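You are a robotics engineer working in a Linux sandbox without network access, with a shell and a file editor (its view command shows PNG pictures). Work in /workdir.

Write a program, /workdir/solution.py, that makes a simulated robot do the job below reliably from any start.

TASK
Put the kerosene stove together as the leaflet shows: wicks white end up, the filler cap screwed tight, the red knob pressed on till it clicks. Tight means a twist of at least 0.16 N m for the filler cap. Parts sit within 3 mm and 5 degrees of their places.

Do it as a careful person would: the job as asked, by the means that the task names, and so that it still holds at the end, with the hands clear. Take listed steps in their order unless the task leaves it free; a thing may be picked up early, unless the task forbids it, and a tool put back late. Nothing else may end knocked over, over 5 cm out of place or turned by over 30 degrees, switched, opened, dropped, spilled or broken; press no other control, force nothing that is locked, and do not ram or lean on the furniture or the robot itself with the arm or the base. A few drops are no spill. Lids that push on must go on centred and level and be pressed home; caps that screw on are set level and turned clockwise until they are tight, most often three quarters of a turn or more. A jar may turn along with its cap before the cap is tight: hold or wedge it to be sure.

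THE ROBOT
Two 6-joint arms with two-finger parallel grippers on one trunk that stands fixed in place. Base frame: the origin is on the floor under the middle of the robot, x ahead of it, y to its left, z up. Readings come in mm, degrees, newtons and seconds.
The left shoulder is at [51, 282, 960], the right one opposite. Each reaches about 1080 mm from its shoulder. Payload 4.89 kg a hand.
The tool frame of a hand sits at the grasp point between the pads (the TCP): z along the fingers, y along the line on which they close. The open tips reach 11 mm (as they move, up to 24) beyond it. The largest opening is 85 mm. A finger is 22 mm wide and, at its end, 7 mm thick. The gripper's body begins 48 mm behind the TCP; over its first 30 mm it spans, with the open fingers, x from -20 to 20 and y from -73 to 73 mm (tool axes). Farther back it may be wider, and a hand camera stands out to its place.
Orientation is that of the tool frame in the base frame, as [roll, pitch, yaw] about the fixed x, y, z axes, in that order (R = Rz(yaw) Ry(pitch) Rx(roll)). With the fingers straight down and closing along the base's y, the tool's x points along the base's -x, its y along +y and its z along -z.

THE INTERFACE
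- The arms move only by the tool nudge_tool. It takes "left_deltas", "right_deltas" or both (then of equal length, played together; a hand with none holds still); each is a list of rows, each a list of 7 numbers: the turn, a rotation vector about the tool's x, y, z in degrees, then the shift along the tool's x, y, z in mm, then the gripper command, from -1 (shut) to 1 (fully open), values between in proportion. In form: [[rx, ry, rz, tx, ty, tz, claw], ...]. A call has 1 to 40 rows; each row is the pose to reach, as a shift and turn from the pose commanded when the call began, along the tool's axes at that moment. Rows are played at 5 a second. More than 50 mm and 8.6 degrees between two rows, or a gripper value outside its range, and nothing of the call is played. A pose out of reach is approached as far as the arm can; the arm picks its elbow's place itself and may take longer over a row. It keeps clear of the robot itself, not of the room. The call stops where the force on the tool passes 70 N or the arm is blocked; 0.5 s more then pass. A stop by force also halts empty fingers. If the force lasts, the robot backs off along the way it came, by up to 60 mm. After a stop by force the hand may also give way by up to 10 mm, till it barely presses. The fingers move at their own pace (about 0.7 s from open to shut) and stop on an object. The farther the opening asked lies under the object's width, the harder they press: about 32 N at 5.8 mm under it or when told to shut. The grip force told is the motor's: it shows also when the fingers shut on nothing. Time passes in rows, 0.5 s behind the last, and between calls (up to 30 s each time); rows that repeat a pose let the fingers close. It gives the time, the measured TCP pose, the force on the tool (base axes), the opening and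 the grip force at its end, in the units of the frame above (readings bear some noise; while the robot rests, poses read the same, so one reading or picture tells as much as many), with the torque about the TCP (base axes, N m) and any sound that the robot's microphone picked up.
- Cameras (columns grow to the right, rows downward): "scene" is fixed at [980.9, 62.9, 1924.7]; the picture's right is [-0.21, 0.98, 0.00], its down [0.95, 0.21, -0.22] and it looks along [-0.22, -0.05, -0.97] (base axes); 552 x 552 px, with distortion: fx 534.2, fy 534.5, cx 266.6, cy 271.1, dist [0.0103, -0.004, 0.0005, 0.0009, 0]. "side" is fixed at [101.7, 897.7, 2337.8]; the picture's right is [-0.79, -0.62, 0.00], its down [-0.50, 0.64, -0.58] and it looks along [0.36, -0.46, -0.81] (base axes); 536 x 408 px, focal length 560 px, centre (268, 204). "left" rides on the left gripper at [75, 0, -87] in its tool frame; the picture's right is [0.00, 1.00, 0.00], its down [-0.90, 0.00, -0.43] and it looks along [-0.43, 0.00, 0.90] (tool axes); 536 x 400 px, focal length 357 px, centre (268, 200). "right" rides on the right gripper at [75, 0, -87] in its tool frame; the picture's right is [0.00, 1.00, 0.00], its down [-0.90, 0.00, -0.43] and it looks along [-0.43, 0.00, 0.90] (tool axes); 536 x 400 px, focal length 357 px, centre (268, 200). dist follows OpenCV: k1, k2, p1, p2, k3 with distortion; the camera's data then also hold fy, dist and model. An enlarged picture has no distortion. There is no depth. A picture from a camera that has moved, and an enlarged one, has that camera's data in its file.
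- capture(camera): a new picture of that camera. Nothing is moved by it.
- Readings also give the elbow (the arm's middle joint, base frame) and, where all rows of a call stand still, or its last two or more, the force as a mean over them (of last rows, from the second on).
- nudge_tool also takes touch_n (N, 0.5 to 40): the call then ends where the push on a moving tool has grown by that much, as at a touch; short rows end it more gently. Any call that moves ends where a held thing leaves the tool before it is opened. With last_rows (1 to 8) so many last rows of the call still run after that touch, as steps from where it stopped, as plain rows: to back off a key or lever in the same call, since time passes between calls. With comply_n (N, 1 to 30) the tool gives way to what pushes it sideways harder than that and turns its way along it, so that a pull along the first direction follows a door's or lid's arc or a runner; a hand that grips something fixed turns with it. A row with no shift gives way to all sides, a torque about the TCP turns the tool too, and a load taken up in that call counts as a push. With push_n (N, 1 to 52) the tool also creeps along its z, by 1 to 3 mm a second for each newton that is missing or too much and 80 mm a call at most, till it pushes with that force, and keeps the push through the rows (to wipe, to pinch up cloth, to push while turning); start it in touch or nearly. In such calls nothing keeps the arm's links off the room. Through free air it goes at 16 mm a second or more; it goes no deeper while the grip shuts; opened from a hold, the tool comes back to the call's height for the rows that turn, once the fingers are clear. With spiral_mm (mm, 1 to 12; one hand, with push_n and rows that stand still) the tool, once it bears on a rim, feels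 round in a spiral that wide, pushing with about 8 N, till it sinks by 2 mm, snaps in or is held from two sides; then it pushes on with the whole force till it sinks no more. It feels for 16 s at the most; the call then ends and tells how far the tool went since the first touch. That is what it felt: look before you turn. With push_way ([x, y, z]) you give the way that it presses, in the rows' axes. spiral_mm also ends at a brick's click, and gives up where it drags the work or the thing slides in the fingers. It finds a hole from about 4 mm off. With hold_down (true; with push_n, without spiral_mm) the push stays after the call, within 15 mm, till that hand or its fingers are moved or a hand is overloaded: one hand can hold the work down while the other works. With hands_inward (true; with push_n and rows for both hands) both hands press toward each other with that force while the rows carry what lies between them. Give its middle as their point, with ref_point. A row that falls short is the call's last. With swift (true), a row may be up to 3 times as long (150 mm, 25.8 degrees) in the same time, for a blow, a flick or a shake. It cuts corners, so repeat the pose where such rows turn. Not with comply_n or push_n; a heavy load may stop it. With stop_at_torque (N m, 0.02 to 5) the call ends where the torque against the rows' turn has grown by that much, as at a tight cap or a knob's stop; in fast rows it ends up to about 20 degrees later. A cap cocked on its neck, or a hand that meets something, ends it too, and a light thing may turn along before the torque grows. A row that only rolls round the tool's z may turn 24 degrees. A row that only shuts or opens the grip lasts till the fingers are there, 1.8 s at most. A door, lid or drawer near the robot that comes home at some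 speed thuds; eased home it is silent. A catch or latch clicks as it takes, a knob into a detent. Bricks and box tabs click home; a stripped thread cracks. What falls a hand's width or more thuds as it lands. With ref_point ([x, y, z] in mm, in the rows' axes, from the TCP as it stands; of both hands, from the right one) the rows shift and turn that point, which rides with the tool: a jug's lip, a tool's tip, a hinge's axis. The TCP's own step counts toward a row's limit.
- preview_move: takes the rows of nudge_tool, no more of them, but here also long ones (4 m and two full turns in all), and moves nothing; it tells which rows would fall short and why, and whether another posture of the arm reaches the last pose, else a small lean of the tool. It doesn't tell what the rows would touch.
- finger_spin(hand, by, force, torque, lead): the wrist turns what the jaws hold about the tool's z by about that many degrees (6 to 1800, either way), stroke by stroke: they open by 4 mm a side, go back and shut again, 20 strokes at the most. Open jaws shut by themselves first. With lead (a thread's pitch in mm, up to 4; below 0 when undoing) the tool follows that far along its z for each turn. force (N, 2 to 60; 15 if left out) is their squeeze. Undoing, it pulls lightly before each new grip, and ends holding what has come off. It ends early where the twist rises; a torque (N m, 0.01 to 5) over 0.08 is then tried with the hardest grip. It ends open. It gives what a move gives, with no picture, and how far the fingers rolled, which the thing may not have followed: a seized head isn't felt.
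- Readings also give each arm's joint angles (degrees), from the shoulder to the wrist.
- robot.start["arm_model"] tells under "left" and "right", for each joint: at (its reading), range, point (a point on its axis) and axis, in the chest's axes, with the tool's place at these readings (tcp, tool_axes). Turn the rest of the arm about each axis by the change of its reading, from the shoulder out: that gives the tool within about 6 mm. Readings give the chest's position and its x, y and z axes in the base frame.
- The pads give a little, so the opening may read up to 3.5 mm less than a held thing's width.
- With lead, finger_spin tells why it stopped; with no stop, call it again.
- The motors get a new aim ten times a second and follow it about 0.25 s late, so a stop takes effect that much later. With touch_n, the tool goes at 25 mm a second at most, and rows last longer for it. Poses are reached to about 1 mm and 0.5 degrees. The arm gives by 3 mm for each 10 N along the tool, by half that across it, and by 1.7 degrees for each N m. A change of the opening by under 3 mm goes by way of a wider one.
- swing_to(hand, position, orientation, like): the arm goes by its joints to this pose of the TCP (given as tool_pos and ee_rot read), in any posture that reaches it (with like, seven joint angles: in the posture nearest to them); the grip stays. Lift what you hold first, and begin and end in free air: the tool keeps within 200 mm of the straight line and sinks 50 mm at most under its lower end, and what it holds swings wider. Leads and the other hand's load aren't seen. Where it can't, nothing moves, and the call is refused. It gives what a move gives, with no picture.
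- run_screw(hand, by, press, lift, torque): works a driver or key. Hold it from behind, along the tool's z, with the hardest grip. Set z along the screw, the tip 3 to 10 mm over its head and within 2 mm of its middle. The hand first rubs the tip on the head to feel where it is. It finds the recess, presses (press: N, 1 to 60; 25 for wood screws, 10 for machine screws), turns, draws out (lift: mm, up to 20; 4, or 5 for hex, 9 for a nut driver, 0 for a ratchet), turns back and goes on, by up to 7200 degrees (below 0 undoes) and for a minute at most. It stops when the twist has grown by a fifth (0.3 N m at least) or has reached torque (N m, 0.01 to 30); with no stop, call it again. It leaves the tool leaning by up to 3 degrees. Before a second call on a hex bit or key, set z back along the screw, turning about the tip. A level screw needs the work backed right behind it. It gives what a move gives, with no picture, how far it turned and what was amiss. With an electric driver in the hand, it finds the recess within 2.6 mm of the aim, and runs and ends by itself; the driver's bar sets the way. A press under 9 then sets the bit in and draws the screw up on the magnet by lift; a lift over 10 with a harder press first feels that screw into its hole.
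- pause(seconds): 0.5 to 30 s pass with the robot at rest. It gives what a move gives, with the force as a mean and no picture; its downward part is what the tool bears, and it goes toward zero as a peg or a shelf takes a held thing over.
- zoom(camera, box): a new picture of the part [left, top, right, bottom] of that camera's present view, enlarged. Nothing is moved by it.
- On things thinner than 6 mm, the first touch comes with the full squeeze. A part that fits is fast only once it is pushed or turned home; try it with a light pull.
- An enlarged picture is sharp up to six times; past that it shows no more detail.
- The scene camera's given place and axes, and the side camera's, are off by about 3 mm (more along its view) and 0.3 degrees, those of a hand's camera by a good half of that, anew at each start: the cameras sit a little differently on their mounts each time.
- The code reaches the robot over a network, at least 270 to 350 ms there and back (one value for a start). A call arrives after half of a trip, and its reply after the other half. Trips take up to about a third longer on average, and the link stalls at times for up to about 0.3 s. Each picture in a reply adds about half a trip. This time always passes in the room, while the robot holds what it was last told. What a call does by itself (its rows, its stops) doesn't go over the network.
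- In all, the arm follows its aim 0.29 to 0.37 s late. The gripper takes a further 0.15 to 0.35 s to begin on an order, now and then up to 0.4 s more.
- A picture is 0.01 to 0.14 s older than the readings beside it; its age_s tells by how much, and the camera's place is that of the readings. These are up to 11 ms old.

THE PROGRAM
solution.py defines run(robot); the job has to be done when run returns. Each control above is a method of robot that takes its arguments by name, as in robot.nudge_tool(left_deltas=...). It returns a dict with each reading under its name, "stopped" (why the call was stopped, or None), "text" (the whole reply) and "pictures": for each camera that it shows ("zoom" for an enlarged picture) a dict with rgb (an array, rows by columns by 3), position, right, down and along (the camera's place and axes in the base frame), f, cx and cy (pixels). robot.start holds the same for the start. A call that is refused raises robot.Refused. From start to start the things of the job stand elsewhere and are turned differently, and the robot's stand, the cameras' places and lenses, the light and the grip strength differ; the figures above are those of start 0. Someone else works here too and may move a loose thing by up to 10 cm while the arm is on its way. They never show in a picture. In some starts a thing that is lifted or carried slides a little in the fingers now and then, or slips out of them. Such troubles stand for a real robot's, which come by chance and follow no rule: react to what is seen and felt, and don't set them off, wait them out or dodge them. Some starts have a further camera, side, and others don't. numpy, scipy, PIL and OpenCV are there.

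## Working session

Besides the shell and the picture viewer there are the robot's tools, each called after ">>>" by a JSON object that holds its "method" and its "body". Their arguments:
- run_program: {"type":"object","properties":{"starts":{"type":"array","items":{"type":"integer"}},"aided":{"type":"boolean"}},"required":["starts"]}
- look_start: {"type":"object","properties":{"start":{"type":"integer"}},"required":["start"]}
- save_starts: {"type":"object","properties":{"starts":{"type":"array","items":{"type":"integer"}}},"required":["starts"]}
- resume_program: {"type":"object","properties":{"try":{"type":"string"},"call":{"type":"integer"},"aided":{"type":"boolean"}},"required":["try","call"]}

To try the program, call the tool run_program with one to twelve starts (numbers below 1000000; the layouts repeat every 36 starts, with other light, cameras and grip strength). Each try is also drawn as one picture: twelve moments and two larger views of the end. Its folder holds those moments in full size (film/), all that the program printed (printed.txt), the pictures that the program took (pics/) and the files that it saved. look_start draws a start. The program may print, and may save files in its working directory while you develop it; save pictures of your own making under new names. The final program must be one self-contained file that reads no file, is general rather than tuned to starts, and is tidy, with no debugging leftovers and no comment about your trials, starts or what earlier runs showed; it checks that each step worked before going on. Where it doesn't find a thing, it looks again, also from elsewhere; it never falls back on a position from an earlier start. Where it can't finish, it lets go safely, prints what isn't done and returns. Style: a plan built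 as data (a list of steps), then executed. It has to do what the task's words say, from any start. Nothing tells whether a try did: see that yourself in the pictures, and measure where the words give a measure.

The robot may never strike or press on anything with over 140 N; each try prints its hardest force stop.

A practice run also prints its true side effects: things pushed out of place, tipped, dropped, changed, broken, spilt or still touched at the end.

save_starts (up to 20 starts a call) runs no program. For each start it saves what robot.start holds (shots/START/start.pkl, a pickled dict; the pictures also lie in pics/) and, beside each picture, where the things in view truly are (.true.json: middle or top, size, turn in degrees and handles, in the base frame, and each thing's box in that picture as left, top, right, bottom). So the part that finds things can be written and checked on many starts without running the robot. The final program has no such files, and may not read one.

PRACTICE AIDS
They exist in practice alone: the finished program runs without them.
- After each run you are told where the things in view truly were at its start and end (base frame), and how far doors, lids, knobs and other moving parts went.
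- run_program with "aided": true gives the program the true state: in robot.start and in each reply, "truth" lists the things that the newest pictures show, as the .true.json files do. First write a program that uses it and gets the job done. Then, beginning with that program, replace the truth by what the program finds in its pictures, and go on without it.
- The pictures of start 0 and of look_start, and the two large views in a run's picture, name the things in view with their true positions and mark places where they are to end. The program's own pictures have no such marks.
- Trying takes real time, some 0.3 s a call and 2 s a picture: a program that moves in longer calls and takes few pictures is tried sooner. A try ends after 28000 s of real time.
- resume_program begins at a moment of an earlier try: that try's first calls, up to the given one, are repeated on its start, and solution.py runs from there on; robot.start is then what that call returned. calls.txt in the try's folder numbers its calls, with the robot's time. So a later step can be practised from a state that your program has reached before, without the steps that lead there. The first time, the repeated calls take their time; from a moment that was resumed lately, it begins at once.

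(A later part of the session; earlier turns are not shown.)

```bash
cd /workdir; cat src/p4_bench.py
```

```text
# ------------------------------------------------------------------------- knowing what is where

class Bench:
    """The arms and the things on the table: getting about among them, and seeing where they are."""
    LOOSE = (TANK, SHIELD, RING, WICK_BLOCK, POST_BLOCK, KNOB, CAP, SPREADER, OUTER, INNER)
    STORES = {WICK_BLOCK: (WICK, WICK_STORE), POST_BLOCK: (POST, POST_STORE)}

    def __init__(self, robot):
        self.robot = robot
        self.arms = [Arm(robot, 'left'), Arm(robot, 'right')]
        self.whole_scene = View(robot.start['pictures']['scene'])
        self.edge, self.scene_error, self.doubted = None, np.zeros(3), set()
        self.things = [Thing(kind) for kind in self.LOOSE]
        self.tank = self.things[0]
        for block in self.things[:]:
            kind, places = self.STORES.get(block.kind, (None, []))
            self.things += [Thing(kind, standing(place), block) for place in places]

    def other(self, arm):
        return self.arms[arm is self.arms[0]]

    def nearest_arm(self, point):
        return min(self.arms, key=lambda arm: flat(point - arm.base))

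    def placed(self, but=None):
        """The things whose place is known and that are not in a hand."""
        return [thing for thing in self.things if thing.known
                and not any(each.held or each is but for each in filter(None, (thing, thing.on)))]

    def fitted(self):
        return {thing.kind for thing in self.things if thing.on is self.tank}

    def seat_pose(self, seat):
        return self.tank.pose @ standing(seat.place)

    # -- getting about

    def travel(self, arm, goal, gap=None):
        """Goes up and across until it is over the goal, high over all that stands near the way."""
        other, start, gap = self.other(arm), arm.aim, gap or arm.gap
        count = 2 + int(max(strides(start, goal, 30), abs(heading_of(goal) - heading_of(start)) / 7))
        way = [between(start, goal, share) for share in np.linspace(0, 1, count)]
        hand = line(ORIGIN, -240 * UP, 3)
        room = cdist(np.vstack([pose(hand) for pose in way[count // 2:]])[:, :2], other.pose(hand)[:, :2]).min()
        if not other.load and (room < 175 or arm.side * (goal.p[1] - other.pose.p[1]) < 100):
            self.park(other)
        points = np.vstack(hand_points(round(arm.opening if arm.load else max(gap, arm.gap))))
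        if arm.load:
            points = np.vstack([points, arm.load.place(arm.load.kind.points())])
        clutter = Clutter(self.placed())
        level = max(pose.p[2] + clutter.headroom(pose(points), 120) for pose in way)
        if any(thing.lost for thing in self.things):
            level = max(level, TABLE + 280)
        way = [arm.raised(pose, level) for pose in way]
        if any(clutter.headroom(pose(points), 6) > 11 for pose in way[2:-2]):
            raise Trouble(f'the {arm.name} hand does not reach high enough')
        if way[0].p[2] > start.p[2] + 2:
            arm.go(way[0], step=30, rest=0)
        arm.go(*way[1:], gap=gap, step=32 if arm.load else 48)

    def descend(self, arm, goal):
        """Comes down slowly, ready to stop at a touch."""
        if np.linalg.norm(goal.p - arm.aim.p) > 1:
            arm.go(goal, step=5, touch_n=4)

    def park(self, arm):
        if flat(arm.aim.p - arm.parking().p) > 20:
            self.travel(arm, arm.parking())

    def clear_hands(self):
        for arm in self.arms:
            self.park(arm)

    def watch(self, arm):
        """Takes the idle hand to where its camera sees the stove from the side, clear of the other."""
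        other = self.other(arm)
        busy = np.vstack([other.pose(np.vstack(hand_points(round(other.opening)))), other.wrist_points(other.pose)])
        busy = np.vstack([busy + z * UP for z in (0, -60, -120)])
        for distance in range(450, 800, 50):
            axes = tool_axes(-60 * arm.side, 33)
            goal = Pose(self.tank.pose.p + 150 * UP - axes @ CAMERA_MOUNT([0, 0, distance]), axes)
            if cdist(busy, goal(hand_points(85)[0])).min() > 50:
                break
        if np.linalg.norm(arm.aim.p - goal.p) > 25:
            self.travel(arm, goal, gap=85)
        self.confirm(self.tank, [self.look(arm, self.tank.points())])

    # -- taking pictures

    def look(self, arm, points=None):
        view = arm.look(points)
        view.hide(self.other(arm).bodies())
        return view

    def look_down(self, points, offset=0, tilt=-15):
        """A picture of these points, taken from high up by the nearer hand."""
        middle = points.mean(0)
        arm = self.nearest_arm(middle)
        self.travel(arm, arm.viewpoint(middle, 380, offset, tilt), gap=85)
        return self.look(arm, points)

    def look_from_afar(self, points=None):
        """A picture from the fixed camera, enlarged to these points if any are given."""
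        self.clear_hands()
        box = None if points is None else zoom_box(self.whole_scene.project(points), self.whole_scene.size, 6)
        view = View(photograph(self.robot, 'scene', box))
        view.told = view.told.shifted(-self.scene_error)
        return view

    # -- measuring

    def match(self, thing, views):
        others = [other for other in self.things
                  if other.known and other is not thing and flat(other.pose.p - thing.pose.p) < 400]
        return Match(thing.kind, views, others)

    def measure(self, thing, views, needed=0.45):
        """Notes where exactly a thing is. Tells whether it was seen."""
        match, pose = self.match(thing, views), thing.pose
        if thing.held:
            pose = match.fit_free(pose, thing.on.pose([0, 0, 15]))
        elif thing.on is self.tank:
            pose = match.fit_free(pose, pose.p)
        elif thing.on:
            pose = match.fit_stored(pose)
        elif thing.stands:
            pose = match.fit_standing(on_table(pose), 12)
        elif len(views) == 1:
            pose = match.fit_across(pose)
        else:
            return self.make_out(thing, pose, views)
        seen = match.support(pose) > needed
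        if seen:
            thing.note(pose, thing.on)
        return seen

    def make_out(self, thing, pose, views):
        """Notes how a thing lies, near that pose and either way round. Tells whether it was seen."""
        kind = thing.kind
        match = Match(kind, views, [other for other in self.placed(but=thing) if flat(other.pose.p - pose.p) < 400])
        fits = [match.right_way_round(pose)]
        while len(fits) < 4 and match.support(fits[-1]) < 0.75:
            fits.append(match.right_way_round(match.roam(fits[-1:])))
        pose = match.best(*fits)
        sunk = pose(kind.points())[:, 2].min() < TABLE - 4
        covered = match.extent(pose) < 0.55 * Match(kind, views).extent(pose)
        if sunk or covered or match.support(pose) < 0.6 or (kind is WICK and match.brass_end(pose) < 0.3):
            return False
        thing.on, thing.place, thing.lost = None, pose, False
        return True

    def confirm(self, thing, views):
        if not self.measure(thing, views):
            thing.lost = not thing.held
            raise Trouble(f'the {thing.kind.name} is not where it was expected')

    def check_neighbours(self, target, view):
        """Makes sure that nothing near the target has been moved, as far as the picture shows."""
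        for thing in self.placed(but=target.on or target):
            if thing.stands and thing not in self.doubted and thing.room(target.pose.p) < 220:
                match = self.match(thing, [view])
                if match.extent(thing.pose) > 30 and match.support(match.fit_standing(thing.pose, 9)) < 0.35:
                    self.doubted.add(thing)
                    raise Trouble(f'the {thing.kind.name} seems to have been moved')

    def calibrate(self, arm):
        """Finds how the hand's camera sits on its mount, from several views of the tank."""
        first, matches, poses = not any(each.calibrated for each in self.arms), [], []
        self.park(self.other(arm))
        for height, *stand in ((100, 300, 0, 0), (100, 215, -50, 0), (100, 195, 0, 25), (100, 215, 50, 0),
                               (150, 450, -60 * arm.side - bearing(self.tank.pose.p - arm.base), 33)):
            self.travel(arm, arm.viewpoint(self.tank.pose.p + height * UP, *stand), gap=85)
            match = self.match(self.tank, [self.look(arm, self.tank.pose(circle(124, 100)))])
            pose = match.fit_standing(poses[0] if poses else self.tank.pose, 9 if poses else 27)
            poses.append(match.refine(pose, (3, 3, 3, 0.5, 0.5, 2), pose.p + 100 * UP))
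            matches.append(match)
            if match.support(poses[-1]) < 0.5:
                self.tank.lost = True
                raise Trouble('the tank is not where it was expected')
        start, amounts = on_table(poses[0]), np.zeros(9)

        def apply(x):
            arm.mount_error = Pose(3 * x[:3], rotation(0.3 * x[3:6]))
            return moved(start, np.array([*(10 * x[6:8]), 0, 0, 0, 2 * x[8]]), start.p)

        for reach in (1.0, 0.8, 0.6):
            sightings = [seen for match, pose in zip(matches, poses) for seen in match.sightings(pose, reach)]
            amounts = least_squares(lambda x: np.append(Match.misses(apply(x), sightings), 0.7 * x),
                                    amounts, loss='soft_l1' if reach == 1 else 'cauchy', f_scale=0.4).x
            poses = [apply(amounts)] * len(matches)
        if min(match.support(poses[0]) for match in matches) < 0.6:
            arm.mount_error = Pose(ORIGIN)
            raise Trouble('the views of the tank do not agree')
        arm.calibrated = True
        if first:
            self.scene_error = self.tank.pose.p - poses[0].p
            for thing in self.placed():
                if thing.on is None:
                    thing.place = thing.place.shifted(-self.scene_error)
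        self.tank.place = poses[0]

    def calibrate_cameras(self):
        for arm in self.arms:
            if not arm.calibrated:
                self.calibrate(arm)

    # -- finding

    def is_at(self, thing, on, place, look):
        """Tells whether the views that look gives show a thing at that place, and notes it if so."""
        before = thing.on, thing.place
        thing.on, thing.place, thing.lost = on, place, False
        if not self.measure(thing, look(thing.points()), needed=0.55):
            thing.on, thing.place, thing.lost = *before, True
        return not thing.lost

    def survey(self):
        """Checks in the fixed camera all that should stand on the table, and seeks what is missing."""
        def look(points):
            return [self.look_from_afar(np.vstack([points - 15, points + 15]))]

        survey = Survey(self.look_from_afar())
        self.edge = survey.edge
        loose = [thing for thing in self.things if thing.kind in self.LOOSE and (thing.lost or thing.stands)]
        # A bare tank is found anew: its outline alone does not tell which way it is turned.
        self.tank.lost |= not self.fitted()
        for thing in loose:
            if not thing.lost:
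                self.is_at(thing, None, thing.place, look)
        for thing in loose:
            others = [other for other in self.placed() if other.on is None]
            for pose in survey.guesses(thing.kind, others) if thing.lost else ():
                if self.is_at(thing, None, self.as_before(thing, pose), look):
                    break
        for thing in self.things:
            if thing.lost:
                self.seek(thing)

    def as_before(self, thing, pose):
        """A pose found from afar, turned as the thing was before where its looks do not tell."""
        if thing.place is None:
            return pose
        if thing is self.tank and SHIELD in self.fitted():
            return standing(pose.p, thing.place.yaw)
        if thing.kind.symmetry == 180 and abs(wrap(pose.yaw - thing.place.yaw)) > 90:
            return pose @ standing(ORIGIN, 180)
        return pose

    def close_views(self, points):
        stands = ((0, -15), (-45, 10), (45, 10)) if all(arm.calibrated for arm in self.arms) else ((0, -15),)
        return [self.look_down(np.vstack([points - 25, points + 25]), *stand) for stand in stands]

    def seek(self, thing):
        """Finds a lost thing: where it came from, on its seat, or else however and wherever it lies."""
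        def unaware(points):
            thing.lost = True
            views = self.close_views(points)
            thing.lost = False
            return views

        near = thing.pose.p if thing.place else np.array([self.edge + 250, 0, TABLE])
        places = [thing.source] if thing.source else []
        if thing.place and (thing.on or thing.stands):
            places.append((thing.on, thing.place))
        if thing.seat and flat(self.seat_pose(thing.seat).p - near) < 60:
            places.append((self.tank, standing(thing.seat.place)))
        if any(self.is_at(thing, on, place, unaware) for on, place in places):
            return
        tiles = [np.array([x, y, TABLE]) for x in np.arange(self.edge + 55, 1200, TILE) for y in np.arange(-600, 601, TILE)]
        tiles.sort(key=lambda tile: flat(tile - near))
        rounds = [(self.look_from_afar, tiles[:9]), (self.look_down, tiles[:9]), (self.look_from_afar, tiles[9:25]),
                  (self.look_from_afar, tiles[25:]), (self.look_down, tiles[9:25])]
        for look, some in rounds:
            leads = sorted((self.lead(thing, look, tile) for tile in some), key=lambda lead: -lead[0])
            if any(score > 0.3 and self.follow(thing, pose, eye) for score, pose, eye in leads[:3]):
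                return
        raise Missing(f'the {thing.kind.name} is not found')

    def lead(self, thing, look, tile):
        """What looks most like a thing in this tile of the table: its score, its pose and the eye."""
        kind, reach = thing.kind, TILE / 2 + thing.kind.size
        view = look(tile + np.vstack([circle(1.3 * reach, z) for z in (0, 90)]))
        match, eye, step = Match(kind, [view]), view.camera.p, np.clip(np.degrees(4 / kind.size), 3, 15)
        alike = [other for other in self.placed() if abs(other.kind.radius - kind.radius) < 2.5]
        best = (0.0, None, eye)
        for place in (tile, tile + 75 * UP):
            motions = lattice(x=(TILE / 2 + 4, 2), y=(TILE / 2 + 4, 2))
            for other in alike:
                motions = motions[~other.covers(eye, eye + 1.5 * (place + motions[:, :3] - eye), 3)]
            poses = [standing(place, yaw) for yaw in np.arange(0, kind.symmetry or 1, step)]
            if not kind.symmetry:
                poses += [kind.lying(place, heading) for heading in np.arange(0, 180, step)]
            pose = match.search(poses, motions, place, 1.2)
            best = max(best, (match.merit(pose, 1.2), pose, eye), key=lambda lead: lead[0])
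        return best

    def follow(self, thing, pose, eye):
        """Tells whether a lead, which may be off along the ray from its eye, is the thing itself."""
        kind, middle = thing.kind, pose(thing.kind.middle)
        ray = (middle - eye) / (middle - eye)[2]
        poses = [pose.shifted(z * ray) for z in np.arange(0, 130, 15.0) + TABLE - pose(kind.points())[:, 2].min()]
        views = self.close_views(np.vstack([each(kind.points()) for each in (poses[0], poses[-1])]))
        pitches = (0, -20, 20, -40, 40, -60, 60) if lies(pose) else (0,)
        poses = [kind.turned(each, rotation(pitch * pose.R[:, 1])) for each in poses for pitch in pitches]
        return self.make_out(thing, Match(kind, views).roam(poses), views)
```

```bash
cd /workdir; head -c 29000 src/p5_job.py
```

```text
# -------------------------------------------------------------------------------------- the job

@dataclass(frozen=True, eq=False)
class Seat:
    """Where a part belongs on the tank."""
    kind: Kind
    place: np.ndarray           # of its foot, in the tank's frame
    entry: float                # how much higher its foot meets the seat's edge
    fasten: Callable            # brings it home from there, and tells whether it got there


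class Job(Bench):
    TRIES = 12

    def attempt(self, step):
        """Does a step; after each trouble it looks at the table anew and goes on from there."""
        self.doubted.clear()
        for tries in range(self.TRIES):
            try:
                if tries:
                    self.empty_hands()
                    self.survey()
                    self.bring_tank()
                step.action(self, *step.arguments)
                return True
            except (Trouble, Missing, self.robot.Refused) as trouble:
                print(f'{step.title}: {trouble}')
                if isinstance(trouble, Missing):
                    break
        return False

    def empty_hands(self):
        """Puts what is held back where it came from."""
        for arm in self.arms:
            if arm.load is self.tank:
                self.set_down(arm)
            elif arm.load:
                self.put(arm, *arm.load.source)

    def give_up(self):
        for action in (self.empty_hands, self.empty_hands, self.clear_hands):
            try:
                action()
            except (Trouble, self.robot.Refused) as trouble:
                print(f'letting go: {trouble}')

    # -- taking things up and putting them down

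    def plan_grasp(self, thing, goal, tilts, lift, arms=None):
        """The arm, tool pose and tilt that suit both a thing's place and its goal, or None."""
        kind, grip, best = thing.kind, thing.kind.grip, (np.inf, None)
        clutter, at_goal = Clutter(self.placed()), Clutter(self.placed(but=thing))
        for arm in arms or self.arms:
            for tilt, hold in holds(thing, tilts):
                cost, frames = 0.3 * abs(tilt) + 0.02 * flat(thing.pose.p - arm.base), equals(kind, thing.pose)
                if cost > best[0]:
                    break
                if kind is TANK:
                    carry = goal @ thing.pose.inverse()
                    frames = [frame for frame in frames
                              if clutter.best_tool(arm, [carry @ frame], hold, grip.release, thing, lift)[1]]
                else:
                    above = max(thing.pose.p[2] + lift - goal.p[2], 0)
                    cost += at_goal.best_tool(arm, equals(kind, goal), hold, grip.release, thing, above)[0]
                more, tool = clutter.best_tool(arm, frames, hold, grip.approach, thing, min(lift, 130))
                if cost + more < best[0]:
                    best = cost + more, (arm, tool, tilt)
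        return best[1] if best[0] < 130 else None

    def grasp(self, thing, goal, tilts, lift):
        """Looks at a thing from above and from close by, then grips it. Gives the arm that holds it."""
        kind, grip = thing.kind, thing.kind.grip
        if thing.astray:
            self.confirm(thing, self.close_views(thing.points()))
        plan = self.plan_grasp(thing, goal, tilts, lift)
        if plan is None:
            raise Trouble(f'there is no way to grip the {kind.name}')
        arm, tool, tilt = plan
        if not arm.calibrated:
            self.calibrate(arm)
        hover = (max(kind.height - grip.tips, 0) + 22) * way_off(thing.pose)
        self.travel(arm, tool.shifted(hover), gap=grip.approach)
        for _ in range(2):
            low = arm.aim.p[2] < tool.p[2] + hover[2] + 10
            view = self.look(arm)
            for each in filter(None, (thing.on, thing)) if low else [thing.on or thing]:
                if self.match(each, [view]).extent(each.pose) > 20 or (low and each is thing):
                    self.confirm(each, [view])
            self.check_neighbours(thing, view)
            tool = (self.plan_grasp(thing, goal, [tilt], lift, [arm]) or plan)[1]
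            if abs(heading_of(tool) - heading_of(arm.aim)) > 12 or flat(tool.p + hover - arm.aim.p) > 15:
                self.travel(arm, tool.shifted(hover))
            self.descend(arm, tool.shifted(hover))
            if low:
                break
        stopped = arm.move(tool.shifted(hover - 12 * unit(hover)), tool, step=5, touch_n=4)
        if stopped and np.linalg.norm(arm.pose.p - tool.p) > 4:
            arm.go(tool.shifted(hover), step=12)
            raise Trouble(f'the fingers met something above the {kind.name}')
        if kind in RODS and lies(thing.pose) and (stopped or arm.rise(-6, step=1, rest=0, touch_n=2)):
            arm.rise(arm.force[2] / 3)
        seen = arm.pose.inverse() @ thing.pose
        arm.move(gap=0, rest=2)
        if not -2 < arm.opening - grip.width < 3 + 0.05 * abs(tilt):
            arm.move(gap=grip.approach, rest=2)
            arm.go(tool.shifted(hover), step=12)
            raise Trouble(f'the fingers did not close on the {kind.name}')
        pinch = (tool.inverse() @ thing.pose).p[1]
        arm.load, thing.source = thing, (thing.on, thing.place)
        thing.on, thing.place = arm, Pose(np.array([seen.p[0], pinch, seen.p[2]]), seen.R)
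        return arm

    def draw_out(self, arm):
        """Lifts what was just gripped clear of the hole that it may stand in."""
        if arm.rise(32, step=6, rest=0, touch_n=12):
            thing = arm.load
            arm.rise(arm.force[2] * 0.4)
            self.let_go(arm, *thing.source)
            raise Trouble(f'the {thing.kind.name} is stuck')

    def tool_for(self, arm, pose, lift):
        """The best tool pose that has the held part in that pose."""
        thing = arm.load
        tool = Clutter(self.placed()).best_tool(arm, equals(thing.kind, pose), thing.place.inverse(),
                                                thing.kind.grip.release, thing, lift)[1]
        if tool is None:
            raise Trouble(f'the place for the {thing.kind.name} is out of reach')
        return tool

    def height_over(self, arm, pose):
        return arm.load.pose.p[2] - pose.p[2]

    def lower(self, arm, pose, force=3.0):
        """Down until the held part bears on something. Tells how high over that pose it is then."""
        if not arm.rise(-self.height_over(arm, pose) - 9, step=1.5, rest=0, touch_n=force):
            raise Trouble(f'the {arm.load.kind.name} meets nothing to stand on')
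        return self.height_over(arm, pose)

    def enter(self, arm, pose, rest=2.5):
        """Lowers the held part into or onto its fit, feeling round for it if it stands on the rim."""
        if any(self.lower(arm, pose, 4) < rest for _ in range(2)):
            return True
        arm.move(rest=3, push_n=8, spiral_mm=4, push_way=[float(v) for v in arm.aim.R.T @ -UP])
        return self.lower(arm, pose, 4) < 9

    def let_go(self, arm, on, place):
        """Opens the fingers and draws them off the thing, which is now at that place."""
        thing = arm.release()
        thing.on, thing.place, grip = on, place, thing.kind.grip
        arm.move(gap=grip.release, rest=2)
        arm.go(arm.aim.shifted((thing.kind.height - grip.tips + 25) * way_off(thing.pose)), step=12)

    def set_down(self, arm):
        """Sets the held thing on the table under it."""
        arm.rise(TABLE - arm.load.pose.p[2] - 8, step=3, rest=0, touch_n=3)
        self.let_go(arm, None, on_table(arm.load.pose))

    def put(self, arm, on, place):
        """Carries the held part to a place and leaves it there."""
        thing, pose = arm.load, on.pose @ place if on else place
        above = (30 if on else 12) * UP
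        tool = self.tool_for(arm, pose, 10).shifted(above)
        goal = tool @ thing.place
        self.travel(arm, tool)
        self.measure(thing, [self.look(arm, thing.points())], needed=0.7)
        self.descend(arm, goal @ thing.place.inverse())
        if on and thing.kind in RODS:
            self.enter(arm, pose)
        else:
            self.lower(arm, pose)
        self.let_go(arm, on, place)

    def free_places(self, thing):
        """The places for a thing that leave room for the fingers; if it stands, those it can be slid to."""
        radius, start = thing.kind.size, on_table(thing.pose).p
        places = start + lattice(x=(200, 8), y=(200, 8))[:, :3] * (1 if thing.stands else 2)
        free = places[:, 0] > min(self.edge + radius + 8, start[0] - 1 if thing.stands else np.inf)
        free &= np.abs(places[:, 1]) < max(abs(start[1]) + 1, 480 - radius)
        ways = start + np.linspace(0, 1, 12)[:, None, None] * (places - start)
        for other in self.placed(but=thing):
            if other.on is None and thing.stands:
                now = other.room(start) - 1
                free &= other.room(places) > min(radius + 32, now)
                free &= (other.room(ways) > min(radius + 12, now)).all(0)
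            elif other.on is None:
                free &= other.room(places) > radius + 20
        return places[free]

    def rearrange(self, thing):
        """Takes a part that is too far, too crowded or lies too awkwardly for its grip to a better place."""
        kind, places = thing.kind, self.free_places(thing)
        base = self.nearest_arm(thing.pose.p).base
        room = np.min([other.room(places) for other in self.placed(but=thing) if other.on is None], 0)
        cost = (np.maximum(flat(places - base), 880) + 0.3 * flat(places - thing.pose.p)
                - np.minimum(room - kind.size, 70))
        for place in places[np.argsort(cost)[:200:40]]:
            goals = [standing(place, thing.pose.yaw)] if kind not in RODS or thing.stands else []
            if not thing.stands and not kind.symmetry:
                goals += [kind.lying(place, heading) for heading in (150, -150, 120, -120)]
            for goal in goals:
                lift = 10 if thing.stands else 60
                if self.plan_grasp(thing, goal, ALL_TILTS, lift):
                    arm = self.grasp(thing, goal, ALL_TILTS, lift)
                    arm.go(arm.aim.shifted(10 * UP), step=6, rest=0)
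                    self.put(arm, None, goal)
                    return
        raise Trouble(f'there is no way to grip the {kind.name}')

    def bring_tank(self):
        """Moves and turns the tank, if need be, so that both hands reach it well."""
        def strain(places):
            return sum(np.maximum(flat(places - arm.base) - 865, 0) ** 2 for arm in self.arms) ** 0.5

        def neck_reach(pose):
            return min(flat(pose(NECK) - arm.base) for arm in self.arms)

        if not any(arm.calibrated for arm in self.arms):
            self.calibrate(self.nearest_arm(self.tank.pose.p))
        for slides in range(0 if WICK in self.fitted() else 10):
            pose, places = self.tank.pose, self.free_places(self.tank)
            distances = flat(places - pose.p)
            cost = strain(places) + 0.1 * distances
            place = places[cost.argmin()]
            if strain(pose.p) - strain(place) < 20 or strain(pose.p) < 35:
                place = pose.p
            turn = next((turn for turn in sorted(range(-170, 180, 10), key=abs) if CAP in self.fitted()
                         or neck_reach(standing(place, pose.yaw + turn)) < 880 + 2 * slides), 0)
            if turn == 0 and place is pose.p:
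                return
            if turn and flat(place - pose.p) < 30:
                # The fingers can turn it only while it slides.
                place = places[(cost + 10 * np.maximum(50 - distances, 0)).argmin()]
            goals = [standing(place, pose.yaw + np.clip(turn, -most, most)) for most in (40, 20, 0)]
            self.slide_tank(next((goal for goal in goals if self.plan_grasp(self.tank, goal, TANK.grip.tilts, 10)),
                                 goals[-1]))

    def slide_tank(self, goal):
        """Slides the tank to another place, taking some of its weight off the table. It may lag in its turn."""
        arm = self.grasp(self.tank, goal, TANK.grip.tilts, 10)
        end, turn = goal @ self.tank.pose.inverse() @ arm.aim, wrap(goal.yaw - self.tank.pose.yaw)
        arm.go(arm.aim.shifted(5.5 * UP), step=3)
        arm.go(end.shifted(5.5 * UP), step=8, rest=2)
        arm.go(end, step=3)
        self.let_go(arm, None, goal)
        view = self.look(arm)
        lags = np.arange(min(-turn, 0) - 8, max(-turn, 0) + 9, 8)
        self.tank.place = self.match(self.tank, [view]).fit_standing(goal, 12, lags)
        self.confirm(self.tank, [view])

    # -- fitting a part

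    def hover_heights(self, seat):
        """The heights over its seat at which a held part is lined up."""
        if seat.kind in (OUTER, SHIELD):
            inside = self.seat_pose(seat)(np.vstack([circle(r, 0) for r in (1, 25, seat.kind.radius - 5)]))
            return [Clutter(self.placed()).headroom(inside, 2), seat.entry + 9]
        return [seat.entry + 12]

    def pick(self, seat):
        """Takes up a part for this seat. Gives the arm that holds it."""
        kind, goal = seat.kind, self.seat_pose(seat)
        free = [thing for thing in self.things if thing.kind is kind and thing.seat in (None, seat)]
        # One that fell on the tank is in the way; any other is easier to grip when the rest are gone.
        stock = [thing for thing in free if self.tank.room(thing.middle) < 0] or free
        stock.sort(key=lambda thing: (thing.on is None, thing.pose.p[0] + 0.3 * abs(thing.pose.p[1])))
        level = goal.p[2] + max(self.hover_heights(seat)[0], 50)
        for _ in range(4):
            for thing in stock:
                if self.plan_grasp(thing, goal, kind.grip.tilts, level - thing.pose.p[2]):
                    arm = self.grasp(thing, goal, kind.grip.tilts, level - thing.pose.p[2])
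                    for each in free:
                        each.seat = seat if each is thing else None
                    self.draw_out(arm)
                    return arm
            self.rearrange(stock[0])
        raise Trouble(f'there is no way to grip the {kind.name}')

    def both_views(self, arm, thing):
        """Pictures of a part and its seat from the working hand and from the side, agreeing on the tank."""
        seat = thing.seat
        points = np.vstack([thing.points(), self.seat_pose(seat)(circle(32, seat.entry))])
        own, side = (self.match(self.tank, [self.look(each, points)]) for each in (arm, self.other(arm)))
        tank = own.refine(self.tank.pose, (1, 1, 0, 0, 0, 0.2), self.tank.pose.p, (1.5, 0.8))
        if own.support(tank) > 0.5:
            self.tank.place = tank
        elif own.extent(tank) > 60:
            self.confirm(self.tank, own.views + side.views)
        seen = side.refine(self.tank.pose, (1, 1, 0.5, 0, 0, 0), self.tank.pose.p, (1.5, 0.8))
        if side.support(seen) > 0.5:
            side.views[0].told = side.views[0].told.shifted(self.tank.pose.p - seen.p)
        return own.views + side.views

    def tool_over(self, arm, height):
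        """The tool pose near the present one that has the held part upright and that high over its seat."""
        thing = arm.load
        frames, hold = equals(thing.kind, self.seat_pose(thing.seat)), thing.place.inverse()
        if thing.kind.symmetry:
            tool = min((frame @ hold for frame in frames), key=lambda tool: -np.trace(tool.R.T @ arm.pose.R))
        else:
            tool = standing(frames[0].p, thing.pose.yaw) @ hold
        return tool.shifted(height * UP)

    def align(self, arm, height):
        """Brings the held part, as the cameras see it, straight over its seat."""
        thing, seat = arm.load, arm.load.seat

        def askew():
            part, goal = thing.pose, self.seat_pose(seat)
            twist = abs(wrap(4 * (part.yaw - goal.yaw))) / 2 if seat.kind.symmetry else 0
            return max(flat(part.p - goal.p), 0.6 * part.lean, twist)

        for _ in range(4):
            self.confirm(thing, self.both_views(arm, thing))
            error = askew()
            for _ in range(3):
                if askew() > (0.55 if height < seat.entry + 20 else 1.5):
                    arm.correct(self.tool_over(arm, height))
            if error < 3:
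                return
        raise Trouble(f'the {thing.kind.name} does not stay still in the hand')

    def rest_on(self, arm, pose):
        return any(self.lower(arm, pose, force) < 2 for force in (3, 2))

    def click_on(self, arm, pose):
        """Presses the knob down its spindle until it snaps."""
        self.lower(arm, pose)
        for _ in range(12):
            if arm.hears('snap', 'click'):
                return True
            if arm.force[2] > 22:
                break
            arm.rise(-2.5, step=2.5, rest=1)
        return False

    def screw_on(self, arm, pose):
        """Sets the cap on its neck and turns it until it is tight. A cap that binds early is undone."""
        if not self.enter(arm, pose, 9):
            return False
        turned, tight = 0.0, False
        while not tight and turned < 2800:
            rolled, tight = arm.spin(720, torque=0.25)
            turned += rolled if tight else 720
        if tight and turned >= 270:
            return True
        if tight:
            arm.spin(-turned - 120)
        arm.move(gap=0, rest=2)
        return False

    def mount(self, arm):
        """Carries the held part to its seat, brings it home there and lets it go."""
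        seat = arm.load.seat
        heights = self.hover_heights(seat)
        self.travel(arm, self.tool_for(arm, self.seat_pose(seat), heights[0]).shifted(heights[0] * UP))
        self.watch(self.other(arm))
        for height in heights:
            self.descend(arm, self.tool_over(arm, height))
            self.align(arm, height)
        for _ in range(4):
            if seat.fasten(self, arm, self.seat_pose(seat)):
                self.let_go(arm, self.tank, standing(seat.place))
                return
            arm.rise(heights[-1] - self.height_over(arm, self.seat_pose(seat)), step=4)
            self.align(arm, heights[-1])
        raise Trouble(f'the {seat.kind.name} does not go onto its seat')

    def sits(self, arm, thing):
        """Whether a part is seen to sit in its place."""
        if not self.measure(thing, self.both_views(arm, thing)):
            return False
        off = np.linalg.norm(thing.place(thing.kind.middle) - thing.kind.middle - thing.seat.place)
        return off < 3 and np.radians(thing.pose.lean) * thing.kind.size < 2.5

    def fit(self, seat):
        """Takes a part, sets it on its seat, and checks that it sits there."""
        for thing in self.things:
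            if thing.seat is seat and flat(thing.pose.p - self.seat_pose(seat).p) < 5 and thing.pose.lean < 10:
                arm = self.nearest_arm(thing.pose.p)
                thing.note(thing.pose, self.tank)
                self.travel(arm, arm.viewpoint(thing.pose.p, 170 + seat.kind.height, 0, 10), gap=85)
                self.watch(self.other(arm))
                if self.sits(arm, thing):
                    return
        arm = self.pick(seat)
        thing = arm.load
        self.mount(arm)
        if not self.sits(arm, thing):
            raise Trouble(f'the {seat.kind.name} does not sit right')


@dataclass(frozen=True)
class Step:
    title: str
    action: Callable
    arguments: tuple = ()


def fitting(title, *seat):
    return Step(title, Job.fit, (Seat(*seat),))


PLAN = [
    Step('find the parts', Job.survey),
    Step('bring the tank within reach', Job.bring_tank),
    Step('calibrate the hand cameras', Job.calibrate_cameras),
    fitting('press the red knob on', KNOB, SPINDLE + 81.2 * UP, 12.3, Job.click_on),
    fitting('screw the filler cap on', CAP, NECK + 79.0 * UP, 10.3, Job.screw_on),
    Step('bring the tank within reach', Job.bring_tank),
    *(fitting(f'put wick {k + 1} in', WICK, hole + 85 * UP, 15.3, Job.enter) for k, hole in enumerate(WICK_HOLES)),
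    fitting('set the inner chimney on', INNER, 100.3 * UP, 7.7, Job.rest_on),
    fitting('set the flame spreader on', SPREADER, 167.3 * UP, 8.0, Job.rest_on),
    fitting('set the outer chimney on', OUTER, 85.0 * UP, 15.3, Job.rest_on),
    fitting('set the heat shield on', SHIELD, 75.3 * UP, 10.0, Job.rest_on),
    *(fitting(f'put post {k + 1} in', POST, socket + 75.3 * UP, 30.0, Job.enter) for k, socket in enumerate(SOCKETS)),
    fitting('lay the pan support on', RING, 211.0 * UP, 10.0, Job.rest_on),
    Step('take the hands away', Job.clear_hands),
]


def run(robot):
    job = Job(robot)
    for index, step in enumerate(PLAN):
        if not job.attempt(step):
            job.give_up()
            print('Not done: ' + '; '.join(rest.title for rest in PLAN[index:]))
            return
    print('The stove is put together.')
```

```bash
cd /workdir; cat dev/hook.py; cat dev/msg.sh dev/lt.sh; cat dev/inject.py; ls runs | tail -30; ls runs/029_start21 2>/dev/null
```

```text
# ===== practice logging (not part of the final program) =====
import pickle, time, traceback, re
np.set_printoptions(suppress=True, precision=1, linewidth=200)
TXT = open('log.txt', 'w'); _print = print
def print(*a):
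    _print(*a, file=TXT, flush=True)
    if not str(a[0]).startswith((' ', '==')) and not CTX.get('quiet'): _print(*[str(x)[:130] for x in a], f'#{len(LOG)}')
LOG = []; T0 = time.time(); CTX = {'step': '', 'calls': 0}
def _f(p): return f'[{p.p[0]:.1f} {p.p[1]:.1f} {p.p[2]:.1f} lean {p.lean:.1f} yaw {p.yaw:.1f}]'
def _extra(rep):
    extra = [l[:260] for l in rep['text'].split('\n') if l and not l.startswith(('left_', 'right_', 'time_s', 'chest', 'left joints', 'right joints'))]
    return re.sub(r'stopped in row (\d+) .{0,14} the force on the tool changed by as much as was asked[^|]*', r'TOUCH@\1', ' | '.join(extra))
class Spy:
    def __init__(self, robot): self.r = robot; self.start = robot.start; self.Refused = robot.Refused
    def __getattr__(self, name):
        def call(**k):
            rep = getattr(self.r, name)(**k); CTX['calls'] += 1; CTX['truth'] = rep.get('truth')
            if name in ('nudge_tool', 'finger_spin'):
                h = k.get('hand') or ('left' if 'left_deltas' in k else 'right'); rows = k.get(h + '_deltas', [])
                g = {x: y for x, y in k.items() if not x.endswith('deltas') and x not in ('push_way', 'hand')}
                print(f"   {CTX['calls']}{h[0]} t{rep['time_s']:.0f} n{len(rows)} {np.array(rep[h + '_tool_pos'])} F{np.array(rep[h + '_force'])} g{rep[h + '_finger_gap']}/{rep[h + '_grip_force']:.0f} {g or ''} {_extra(rep)}")
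            return rep
        return call
_vinit = View.__init__
def vinit(self, picture, arm=None):
    _vinit(self, picture, arm); self.id = len(LOG)
    ok, jpg = cv2.imencode('.png', self.rgb)
    LOG.append(dict(truth=CTX.get('truth'), step=CTX['step'], png=jpg, pic={k: v for k, v in picture.items() if k != 'rgb'}, arm=arm and arm.name, fits=[], cam=(self.camera.p, self.camera.R),
                    things=[(t.kind.name, t.pose.p, t.pose.R) for t in (CTX['job'].things if 'job' in CTX else []) if t.known], tool=arm and (arm.pose.p, arm.pose.R, arm.opening)))
View.__init__ = vinit
_support = Match.support
def support(self, pose):
    s = _support(self, pose); n = 0
    for v in self.views:
        pix = np.vstack([np.zeros((0, 2))] + [t[2] for t in Match(self.kind, [v], self.others).traces(pose)]).astype('f4'); n += len(pix)
        LOG[v.id]['fits'].append(dict(kind=self.kind.name, p=pose.p, R=pose.R, s=s, views=[w.id for w in self.views], hidden=np.packbits(v.hidden), cam=(v.camera.p, v.camera.R), pix=pix))
    line = f'   see {self.kind.name} {[v.id for v in self.views]} {s:.2f}/{n} {_f(pose)}'
    if line != CTX.get('last'): print(line)
    CTX['last'] = line
    return s
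Match.support = support
_guesses = Survey.guesses
def guesses(self, kind, others):
    r = _guesses(self, kind, others); print(f'   survey {kind.name}', [p.p[:2].astype(int).tolist() for p in r]); return r
Survey.guesses = guesses
def wrapm(name, after):
    f = getattr(Job, name)
    def g(self, *a, **k):
        r = f(self, *a, **k); after(self, r, *a, **k); return r
    setattr(Job, name, g)
wrapm('calibrate', lambda j, r, arm: print('  CAL', arm.name, arm.bias, arm.mount_error.p, rotation_vector(arm.mount_error.R).round(2).tolist(), _f(j.tank.pose), 'scene', j.scene_error))
wrapm('grasp', lambda j, r, t, *a, **k: print('  GRASP', t.kind.name, r.name, f'head {heading_of(r.pose):.0f} tilt {180-r.pose.lean:.0f} gap {r.opening} hold', t.place.p))
wrapm('sits', lambda j, r, arm, t: print('  SITS', t.kind.name, r, t.pose.p - j.seat_pose(t.seat).p, f'lean {t.pose.lean:.1f}'))
wrapm('lead', lambda j, r, t, look, tile: print('  LEAD', len(LOG) - 1, tile[:2], f'{r[0]:.2f}', r[1] and _f(r[1])))
def _truth(t):
    c = [x for x in CTX.get('truth') or [] if t.kind.name in x['name']]
    if not c: return ''
    x = min(c, key=lambda x: np.linalg.norm(x['centre'] - t.middle)); return f"err {t.middle - x['centre']} tilt {x['tilt']}"
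wrapm('seek', lambda j, r, t: print('found', t.kind.name, 'on', t.on and t.on.kind.name, t.middle.astype(int), f'lean {t.pose.lean:.0f} to {bearing(t.pose.R[:, 2]):.0f}', _truth(t)))
wrapm('put', lambda j, r, arm, on, place: print('put on', on and on.kind.name, _f(place)))
_measure = Job.measure
def measure(self, thing, views, *a, **k):
    arm = thing.held; b = thing.place
    r = _measure(self, thing, views, *a, **k)
    if arm:
        pv = b.inverse()([0, 0, 15]); d = thing.place(pv) - b(pv); w = rotation_vector(thing.place.R @ b.R.T)
        print('  HELD', thing.kind.name, r, 'slid', d, 'turn', w, 'BIG' * int(np.abs(d).max() > 2.5 or np.abs(w[:2]).max() > 4))
    return r
Job.measure = measure
_attempt = Job.attempt
def attempt(self, step):
    CTX['step'] = step.title; CTX['job'] = self
    if CTX.get('dump'): pickle.dump(LOG, open('log.pkl', 'wb'))
    print(f'== {step.title} ({time.time() - T0:.0f}s real, call {CTX["calls"]})')
    return _attempt(self, step)
Job.attempt = attempt
_run = run
def run(robot):
    try:
        _run(Spy(robot))
    except Exception:
        _print(traceback.format_exc()[-1200:])
    pickle.dump(LOG, open('log.pkl', 'wb'))
    print(f'END {time.time() - T0:.0f}s real')
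#!/bin/bash
# compact messages of a run: msg.sh 22_5
r=$(printf "runs/%03d_start%s" $((10#${1%_*})) ${1#*_})
grep -v "^ " /workdir/$r/log.txt | grep -v "^DROP" | sed -E 's/^(put [wp]|set|lay|screw|press|bring|find|calib|take|check)[^:]*: /! /; s/ \([0-9]+s real, call ([0-9]+)\)/@\1/; s/^== (put|set|lay|screw|press) (the )?/\n=/; s/ slipped out of the fingers/ slip/; s/the //g; s/ on None//; s/ +/ /g' | uniq -c | sed -E 's/^ *1 //; s/^ +//' | tr '\n' '|' | sed 's/||*=/\n=/g' | grep '!\|FAIL\|END' | cut -c1-${2:-520}
#!/bin/bash
# lt.sh RUN_START from to   (e.g. 18_2)
r=${1%_*}; s=${1#*_}
sed -n "/$2/,/$3/p" /workdir/runs/$(printf %03d $r)_start$s/log.txt | sed -E "s/\{'touch_n': ([0-9.]+)\}/T\1/; s/ +/ /g; s/\[ /[/g" | uniq | cut -c1-${4:-220}

CTX['quiet'] = CTX['dump'] = True
CHANCE = {'wick': 0.75, 'post': 0.75}
def _run(robot):
    job = Job(robot); rng = np.random.default_rng(int(abs(robot.start['left_tool_pos'][0]) * 10) + SEED); done = set(); inner = robot.r
    class Dropper:
        def __getattr__(self, name): return getattr(inner, name)
        def nudge_tool(self, **k):
            for arm in job.arms:
                rows = k.get(arm.name + '_deltas'); t = arm.load
                if rows and t and t.seat and t not in done and flat(arm.aim.R @ rows[-1][3:6]) > 60:
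                    done.add(t)
                    if rng.random() < CHANCE.get(t.kind.name, 0.75):
                        n = int(rng.integers(0, len(rows))); wide = (t.kind.grip.width + 6) / 42.5 - 1
                        rows = rows[:n + 3] + [rows[min(n + 2, len(rows) - 1)]] * 3
                        rows = [r[:6] + [wide if i >= n else -1.0] for i, r in enumerate(rows)]
                        rows = (rows + [rows[-1][:6] + [-1.0]] * 5)[:40]
                        rep = dict(inner.nudge_tool(**{arm.name + '_deltas': rows})); print('DROP', t.kind.name, f'row {n}')
                        return rep
            return inner.nudge_tool(**k)
    robot.r = Dropper(); ok = bad = 0
    for index, step in enumerate(PLAN):
        if job.attempt(step): ok += 1; continue
        print('FAILED', step.title); _print('FAILED', step.title); bad += 1
        job.give_up()
        for t in job.things[1:]:
            if t.lost: job.things.remove(t)
        if index < 3 or job.tank.lost: return
    _print('steps', ok, 'failed', bad)
SEED = 0
025_start49
025_start51
025_start54
025_start8
026_start38
026_start44
026_start51
026_start54
026_start87
026_start90
027_start126
027_start51
027_start54
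027_start90
028_start162
028_start51
028_start54
028_start90
029_start20
029_start21
029_start22
029_start23
029_start24
029_start25
029_start36
029_start37
029_start40
029_start42
029_start45
029_start48
calls.txt
film
film.png
log.pkl
log.txt
pics
printed.txt
solution.py
```

```bash
cd /workdir; cat dev/stat.py; cat dev/lv.py; dev/msg.sh 29_21 | head -40
```

```text
import sys, glob, re, numpy as np, collections
S = collections.defaultdict(list); H = collections.defaultdict(list)
for d in sorted(glob.glob(f'/workdir/runs/{int(sys.argv[1]):03d}_start*')):
    L = open(d + '/log.txt').read().split('\n'); step = ''; notes = []
    for l in L:
        if l.startswith('=='): step = l[3:].split(' (')[0].split()[-2:]; step = ' '.join(step)
        m = re.match(r'  SITS (.*) (True|False) \[(.*)\] lean (.*)', l)
        if m: v = np.array(m[3].split(), float); S[m[1]].append([np.hypot(*v[:2]), abs(v[2]), float(m[4])])
        if 'spiral_mm' in l: notes.append(f'spiral({step})')
        if 'BIG' in l: notes.append('BIG(' + re.sub(r' +', ' ', l[7:-4]) + ')')
        if 'HELD' in l and 'False' in l: notes.append('unseen ' + step)
        if 'out of reach' in l: notes.append('reach ' + step)
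        if 'left the tool' in l: notes.append('left ' + step)
        m = re.search(r'F\[(.*?)\]', l)
        if m and 'reach' not in step:
            f = np.linalg.norm(np.array(m[1].split(), float))
            if f > 12: notes.append(f'F{f:.0f}({step})')
        m = re.match(r'   see (.*) \[[\d, ]*\] ([\d.]+)/(\d+)', l)
        if m and step not in ('the parts',): H[m[1]].append(float(m[2]))
        if l and not l.startswith((' ', '==', 'END', 'The stove', 'put on')): notes.append('!' + l[:110])
    print(d.split('/')[-1], (re.search(r'g[\d.]+/([1-9]\d)', '\n'.join(L)) or '??')[1], 'N', '; '.join(notes)[:int(sys.argv[2]) if len(sys.argv) > 2 else 600])
print('SITS max xy,z,lean:', {k: np.max(v, 0).round(1).tolist() for k, v in S.items()})
print('support min/5%:', {k: (min(v), round(float(np.percentile(v, 5)), 2)) for k, v in H.items()})
# view log pictures: lv.py RUN ids(py expr) [cols] [scale] [raw]
import sys, pickle, glob, cv2, numpy as np
run = sys.argv[1]
d = '/workdir/runs/%03d_start%s' % (int(run.split('_')[0]), run.split('_')[1])
L = pickle.load(open(d + '/log.pkl', 'rb'))
ids = eval(sys.argv[2]); ids = [ids] if isinstance(ids, int) else list(ids)
cols = int(sys.argv[3]) if len(sys.argv) > 3 else 2
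sc = float(sys.argv[4]) if len(sys.argv) > 4 else 1.5
raw = len(sys.argv) > 5
ims = []
for i in ids:
    e = L[i]; im = cv2.imdecode(e['png'], 1)[..., ::-1].copy()
    h, w = im.shape[:2]; s = sc * 536 / w
    im = cv2.resize(im, None, fx=s, fy=s, interpolation=cv2.INTER_CUBIC)
    txt = f"{i % len(L)} {e['arm']} "
    last = {}
    for f in e['fits']: last[f['kind']] = f
    for n, f in enumerate(last.values()):
        txt += f"{f['kind'][:6]} {f['s']:.2f} "
        if raw: continue
        col = [(0, 255, 255), (255, 0, 255), (0, 255, 0)][n % 3]
        for p in f['pix']:
            cv2.circle(im, tuple(int(v) for v in np.round(((p + .5) * s - .5) * 16)), 16, col, -1, cv2.LINE_AA, 4)
    if last and not raw:
        hid = np.unpackbits(f['hidden'])[:h * w].reshape(h, w)
        cs, _ = cv2.findContours(cv2.resize(hid, im.shape[1::-1], interpolation=cv2.INTER_NEAREST), cv2.RETR_LIST, cv2.CHAIN_APPROX_SIMPLE)
        cv2.drawContours(im, cs, -1, (255, 128, 0), 1)
    cv2.putText(im, txt, (4, 14), 0, 0.5, (0, 0, 0), 3); cv2.putText(im, txt, (4, 14), 0, 0.5, (255, 255, 255), 1)
    ims.append(im)
H = max(i.shape[0] for i in ims); W = max(i.shape[1] for i in ims)
rows = -(-len(ims) // cols); out = np.zeros((rows * H, min(cols, len(ims)) * W, 3), np.uint8)
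for k, im in enumerate(ims):
    y, x = k // cols * H, k % cols * W; out[y:y + im.shape[0], x:x + im.shape[1]] = im
cv2.imwrite('/tmp/v.png', out); print(out.shape)
=wick 5 in@178|! wick is not where it was expected|found wick on wick block [ 728 -230 765] lean 1 to 129 
== take hands away@472|The stove is put together.|END 823s real|
```

```bash
cd /workdir; dev/lt.sh 29_21 "== put wick 5" "GRASP" 200 | head -60
```

```text
== put wick 5 in (339s real, call 178)
 179r t468 n10 [726. -233.1 908.3] F[0.7 0.2 -0.1] g22.2/0 
 see wick block [67] 1.00/34 [700.9 -280.5 740.0 lean 0.0 yaw 80.9]
 see tank [67] 0.91/43 [835.3 0.5 740.0 lean 0.0 yaw 170.9]
 see heat shield [67] 0.96/54 [879.7 -261.6 740.0 lean 0.0 yaw 0.0]
 see flame spreader [67] 0.80/97 [645.8 -113.0 740.0 lean 0.0 yaw 0.0]
 181r t473 n16 [725.8 -232.4 831.9] F[0.9 -0.5 0.1] g22.2/0 T4 
 see wick block [68] 0.81/32 [702.5 -270.7 740.0 lean 0.0 yaw 80.9]
 see wick [68] 0.19/42 [729.9 -220.4 745.0 lean 11.3 yaw 80.3]
put wick 5 in: the wick is not where it was expected
 183l t477 n12 [399.3 330.1 1039.1] F[0.6 -0.1 -0.1] g85.3/0 
 184r t479 n7 [725.3 -231.7 1018.2] F[0.2 0.7 0.1] g22.2/0 
 185r t484 n15 [400.8 -330.5 1041.2] F[0.6 0. 0.3] g22.2/0 
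 see tank [70] 0.95/487 [834.8 -0.6 740.0 lean 0.0 yaw 171.3]
 see heat shield [71] 0.99/132 [879.6 -262.1 740.0 lean 0.0 yaw 0.0]
 see pan support [72] 0.93/219 [872.0 382.1 740.0 lean 0.0 yaw 72.8]
 see wick block [73] 1.00/44 [700.8 -281.5 740.0 lean 0.0 yaw 80.8]
 see post block [74] 1.00/39 [664.8 358.6 740.0 lean 0.0 yaw 86.1]
 see flame spreader [75] 0.93/97 [645.7 -113.0 740.0 lean 0.0 yaw 0.0]
 see outer chimney [76] 0.91/132 [1076.4 -448.9 740.0 lean 0.0 yaw 0.0]
 see inner chimney [77] 0.83/112 [899.6 -478.7 740.0 lean 0.0 yaw 0.0]
 195r t494 n12 [709.3 -238. 1035.4] F[0.2 -0.2 -0.3] g84.7/0 
 197r t497 n8 [613.5 -167. 1020.2] F[0.7 0.7 -0.1] g84.7/0 
 199r t501 n14 [662.6 -346.1 1020.4] F[-0.4 -0.5 -0.2] g84.7/0 
 see wick [78, 79, 80] 0.82/126 [728.2 -230.5 745.0 lean 0.6 yaw 80.8]
found wick on wick block [728 -230 765] lean 1 to 129 
 201r t507 n9 [724.4 -231.8 876.6] F[-0.2 -0.4 0.1] g22.1/0 
 see wick block [81] 0.97/35 [700.9 -280.3 740.0 lean 0.0 yaw 80.9]
 see heat shield [81] 1.00/40 [879.9 -261.4 740.0 lean 0.0 yaw 0.0]
 see flame spreader [81] 0.71/80 [645.3 -112.3 740.0 lean 0.0 yaw 0.0]
 203r t511 n10 [725.4 -230. 832.8] F[0.1 0.1 -0.4] g22.1/0 T4 
 see wick block [82] 0.94/31 [700.9 -280.3 740.0 lean 0.0 yaw 80.9]
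 see wick [82] 0.86/42 [728.5 -229.6 745.0 lean 1.4 yaw 80.9]
 see flame spreader [82] 0.41/44 [646.7 -116.6 740.0 lean 0.0 yaw 0.0]
 205r t513 n2 [725.2 -232.3 832.8] F[0.3 0.9 0.2] g22.1/0 T4 
 206r t516 n9 [725.3 -232.9 797. ] F[0.5 0. 0.2] g22.1/0 T4 
 207r t518 n2 [725.4 -232.9 797. ] F[0.3 -0.3 -0.1] g7.6/21 
 GRASP wick right head 41 tilt 10 gap 7.6 hold [4. 0. 52.]
```

```bash
cd /workdir; dev/lt.sh 29_22 "== set the inner" "GRASP" 220 | head -70
```

```text
== set the inner chimney on (429s real, call 250)
 251r t597 n20 [930.7 -426.1 897.5] F[-0.8 -0.1 0.4] g75.0/0 
 see inner chimney [94] 0.88/112 [932.2 -424.5 740.0 lean 0.0 yaw 0.0]
 see outer chimney [94] 0.92/87 [1058.4 -341.8 740.0 lean 0.0 yaw 0.0]
 253r t600 n9 [929.7 -424.4 856.4] F[0.2 -0.4 -0.3] g75.0/0 T4 
 see inner chimney [95] 0.87/112 [932.5 -424.2 740.0 lean 0.0 yaw 0.0]
 see outer chimney [95] 0.89/53 [1059.0 -341.3 740.0 lean 0.0 yaw 0.0]
 255r t604 n10 [930.5 -423.2 830.7] F[-1. 0. 1.4] g75.0/1 T4 TOUCH@8
 256r t605 n4 [930.1 -423. 856.7] F[-0.1 0.5 -0.4] g74.7/0 
set the inner chimney on: the fingers met something above the inner chimney
 257l t609 n11 [399. 329.7 1038.9] F[-0.9 -0.5 -1.6] g84.8/0 
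 258r t610 n1 [930.1 -423. 863.8] F[-0.3 -0.5 -1.1] g74.7/0 
 259r t615 n20 [399.4 -331.1 1040.1] F[-0.1 0.8 0.5] g74.7/0 
 see tank [97] 0.83/434 [771.0 75.8 740.0 lean 0.0 yaw -179.1]
 see heat shield [98] 0.98/132 [873.2 -147.4 740.0 lean 0.0 yaw 0.0]
 see pan support [99] 0.93/218 [890.9 388.7 740.0 lean 0.0 yaw 5.8]
 see wick block [100] 1.00/44 [703.8 -182.1 740.0 lean 0.0 yaw 74.8]
 see post block [101] 0.97/37 [664.1 427.5 740.0 lean 0.0 yaw 88.1]
 see flame spreader [102] 0.92/97 [753.3 -355.1 740.0 lean 0.0 yaw 0.0]
 see outer chimney [103] 0.89/132 [1060.0 -343.8 740.0 lean 0.0 yaw 0.0]
 see inner chimney [104] 0.04/112 [934.5 -436.5 740.0 lean 0.0 yaw 0.0]
 survey inner chimney [[924, -354], [923, -354], [1119, 285], [1120, 288], [1121, 283]]
 see inner chimney [105] 0.88/112 [924.4 -355.8 740.0 lean 0.0 yaw 0.0]
 270r t628 n20 [923.3 -356.5 877.1] F[-0.2 -0.5 -0.3] g74.7/0 
 see inner chimney [106] 0.84/112 [923.6 -354.0 740.0 lean 0.0 yaw 0.0]
 see outer chimney [106] 0.87/78 [1058.6 -341.8 740.0 lean 0.0 yaw 0.0]
 272r t631 n6 [923.6 -353.6 856.7] F[0.4 -0.1 0. ] g74.7/0 T4 
 see inner chimney [107] 0.82/112 [923.6 -354.2 740.0 lean 0.0 yaw 0.0]
 see outer chimney [107] 0.83/42 [1058.7 -341.9 740.0 lean 0.0 yaw 0.0]
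 274r t635 n10 [924.1 -354.5 815. ] F[-0.1 -0.5 0.7] g74.7/0 T4 
 275r t637 n2 [924.1 -354.4 814.9] F[-0.3 0.1 0.2] g55.6/27 
 GRASP inner chimney right head -0 tilt 0 gap 55.6 hold [0.1 0. 75. ]
```

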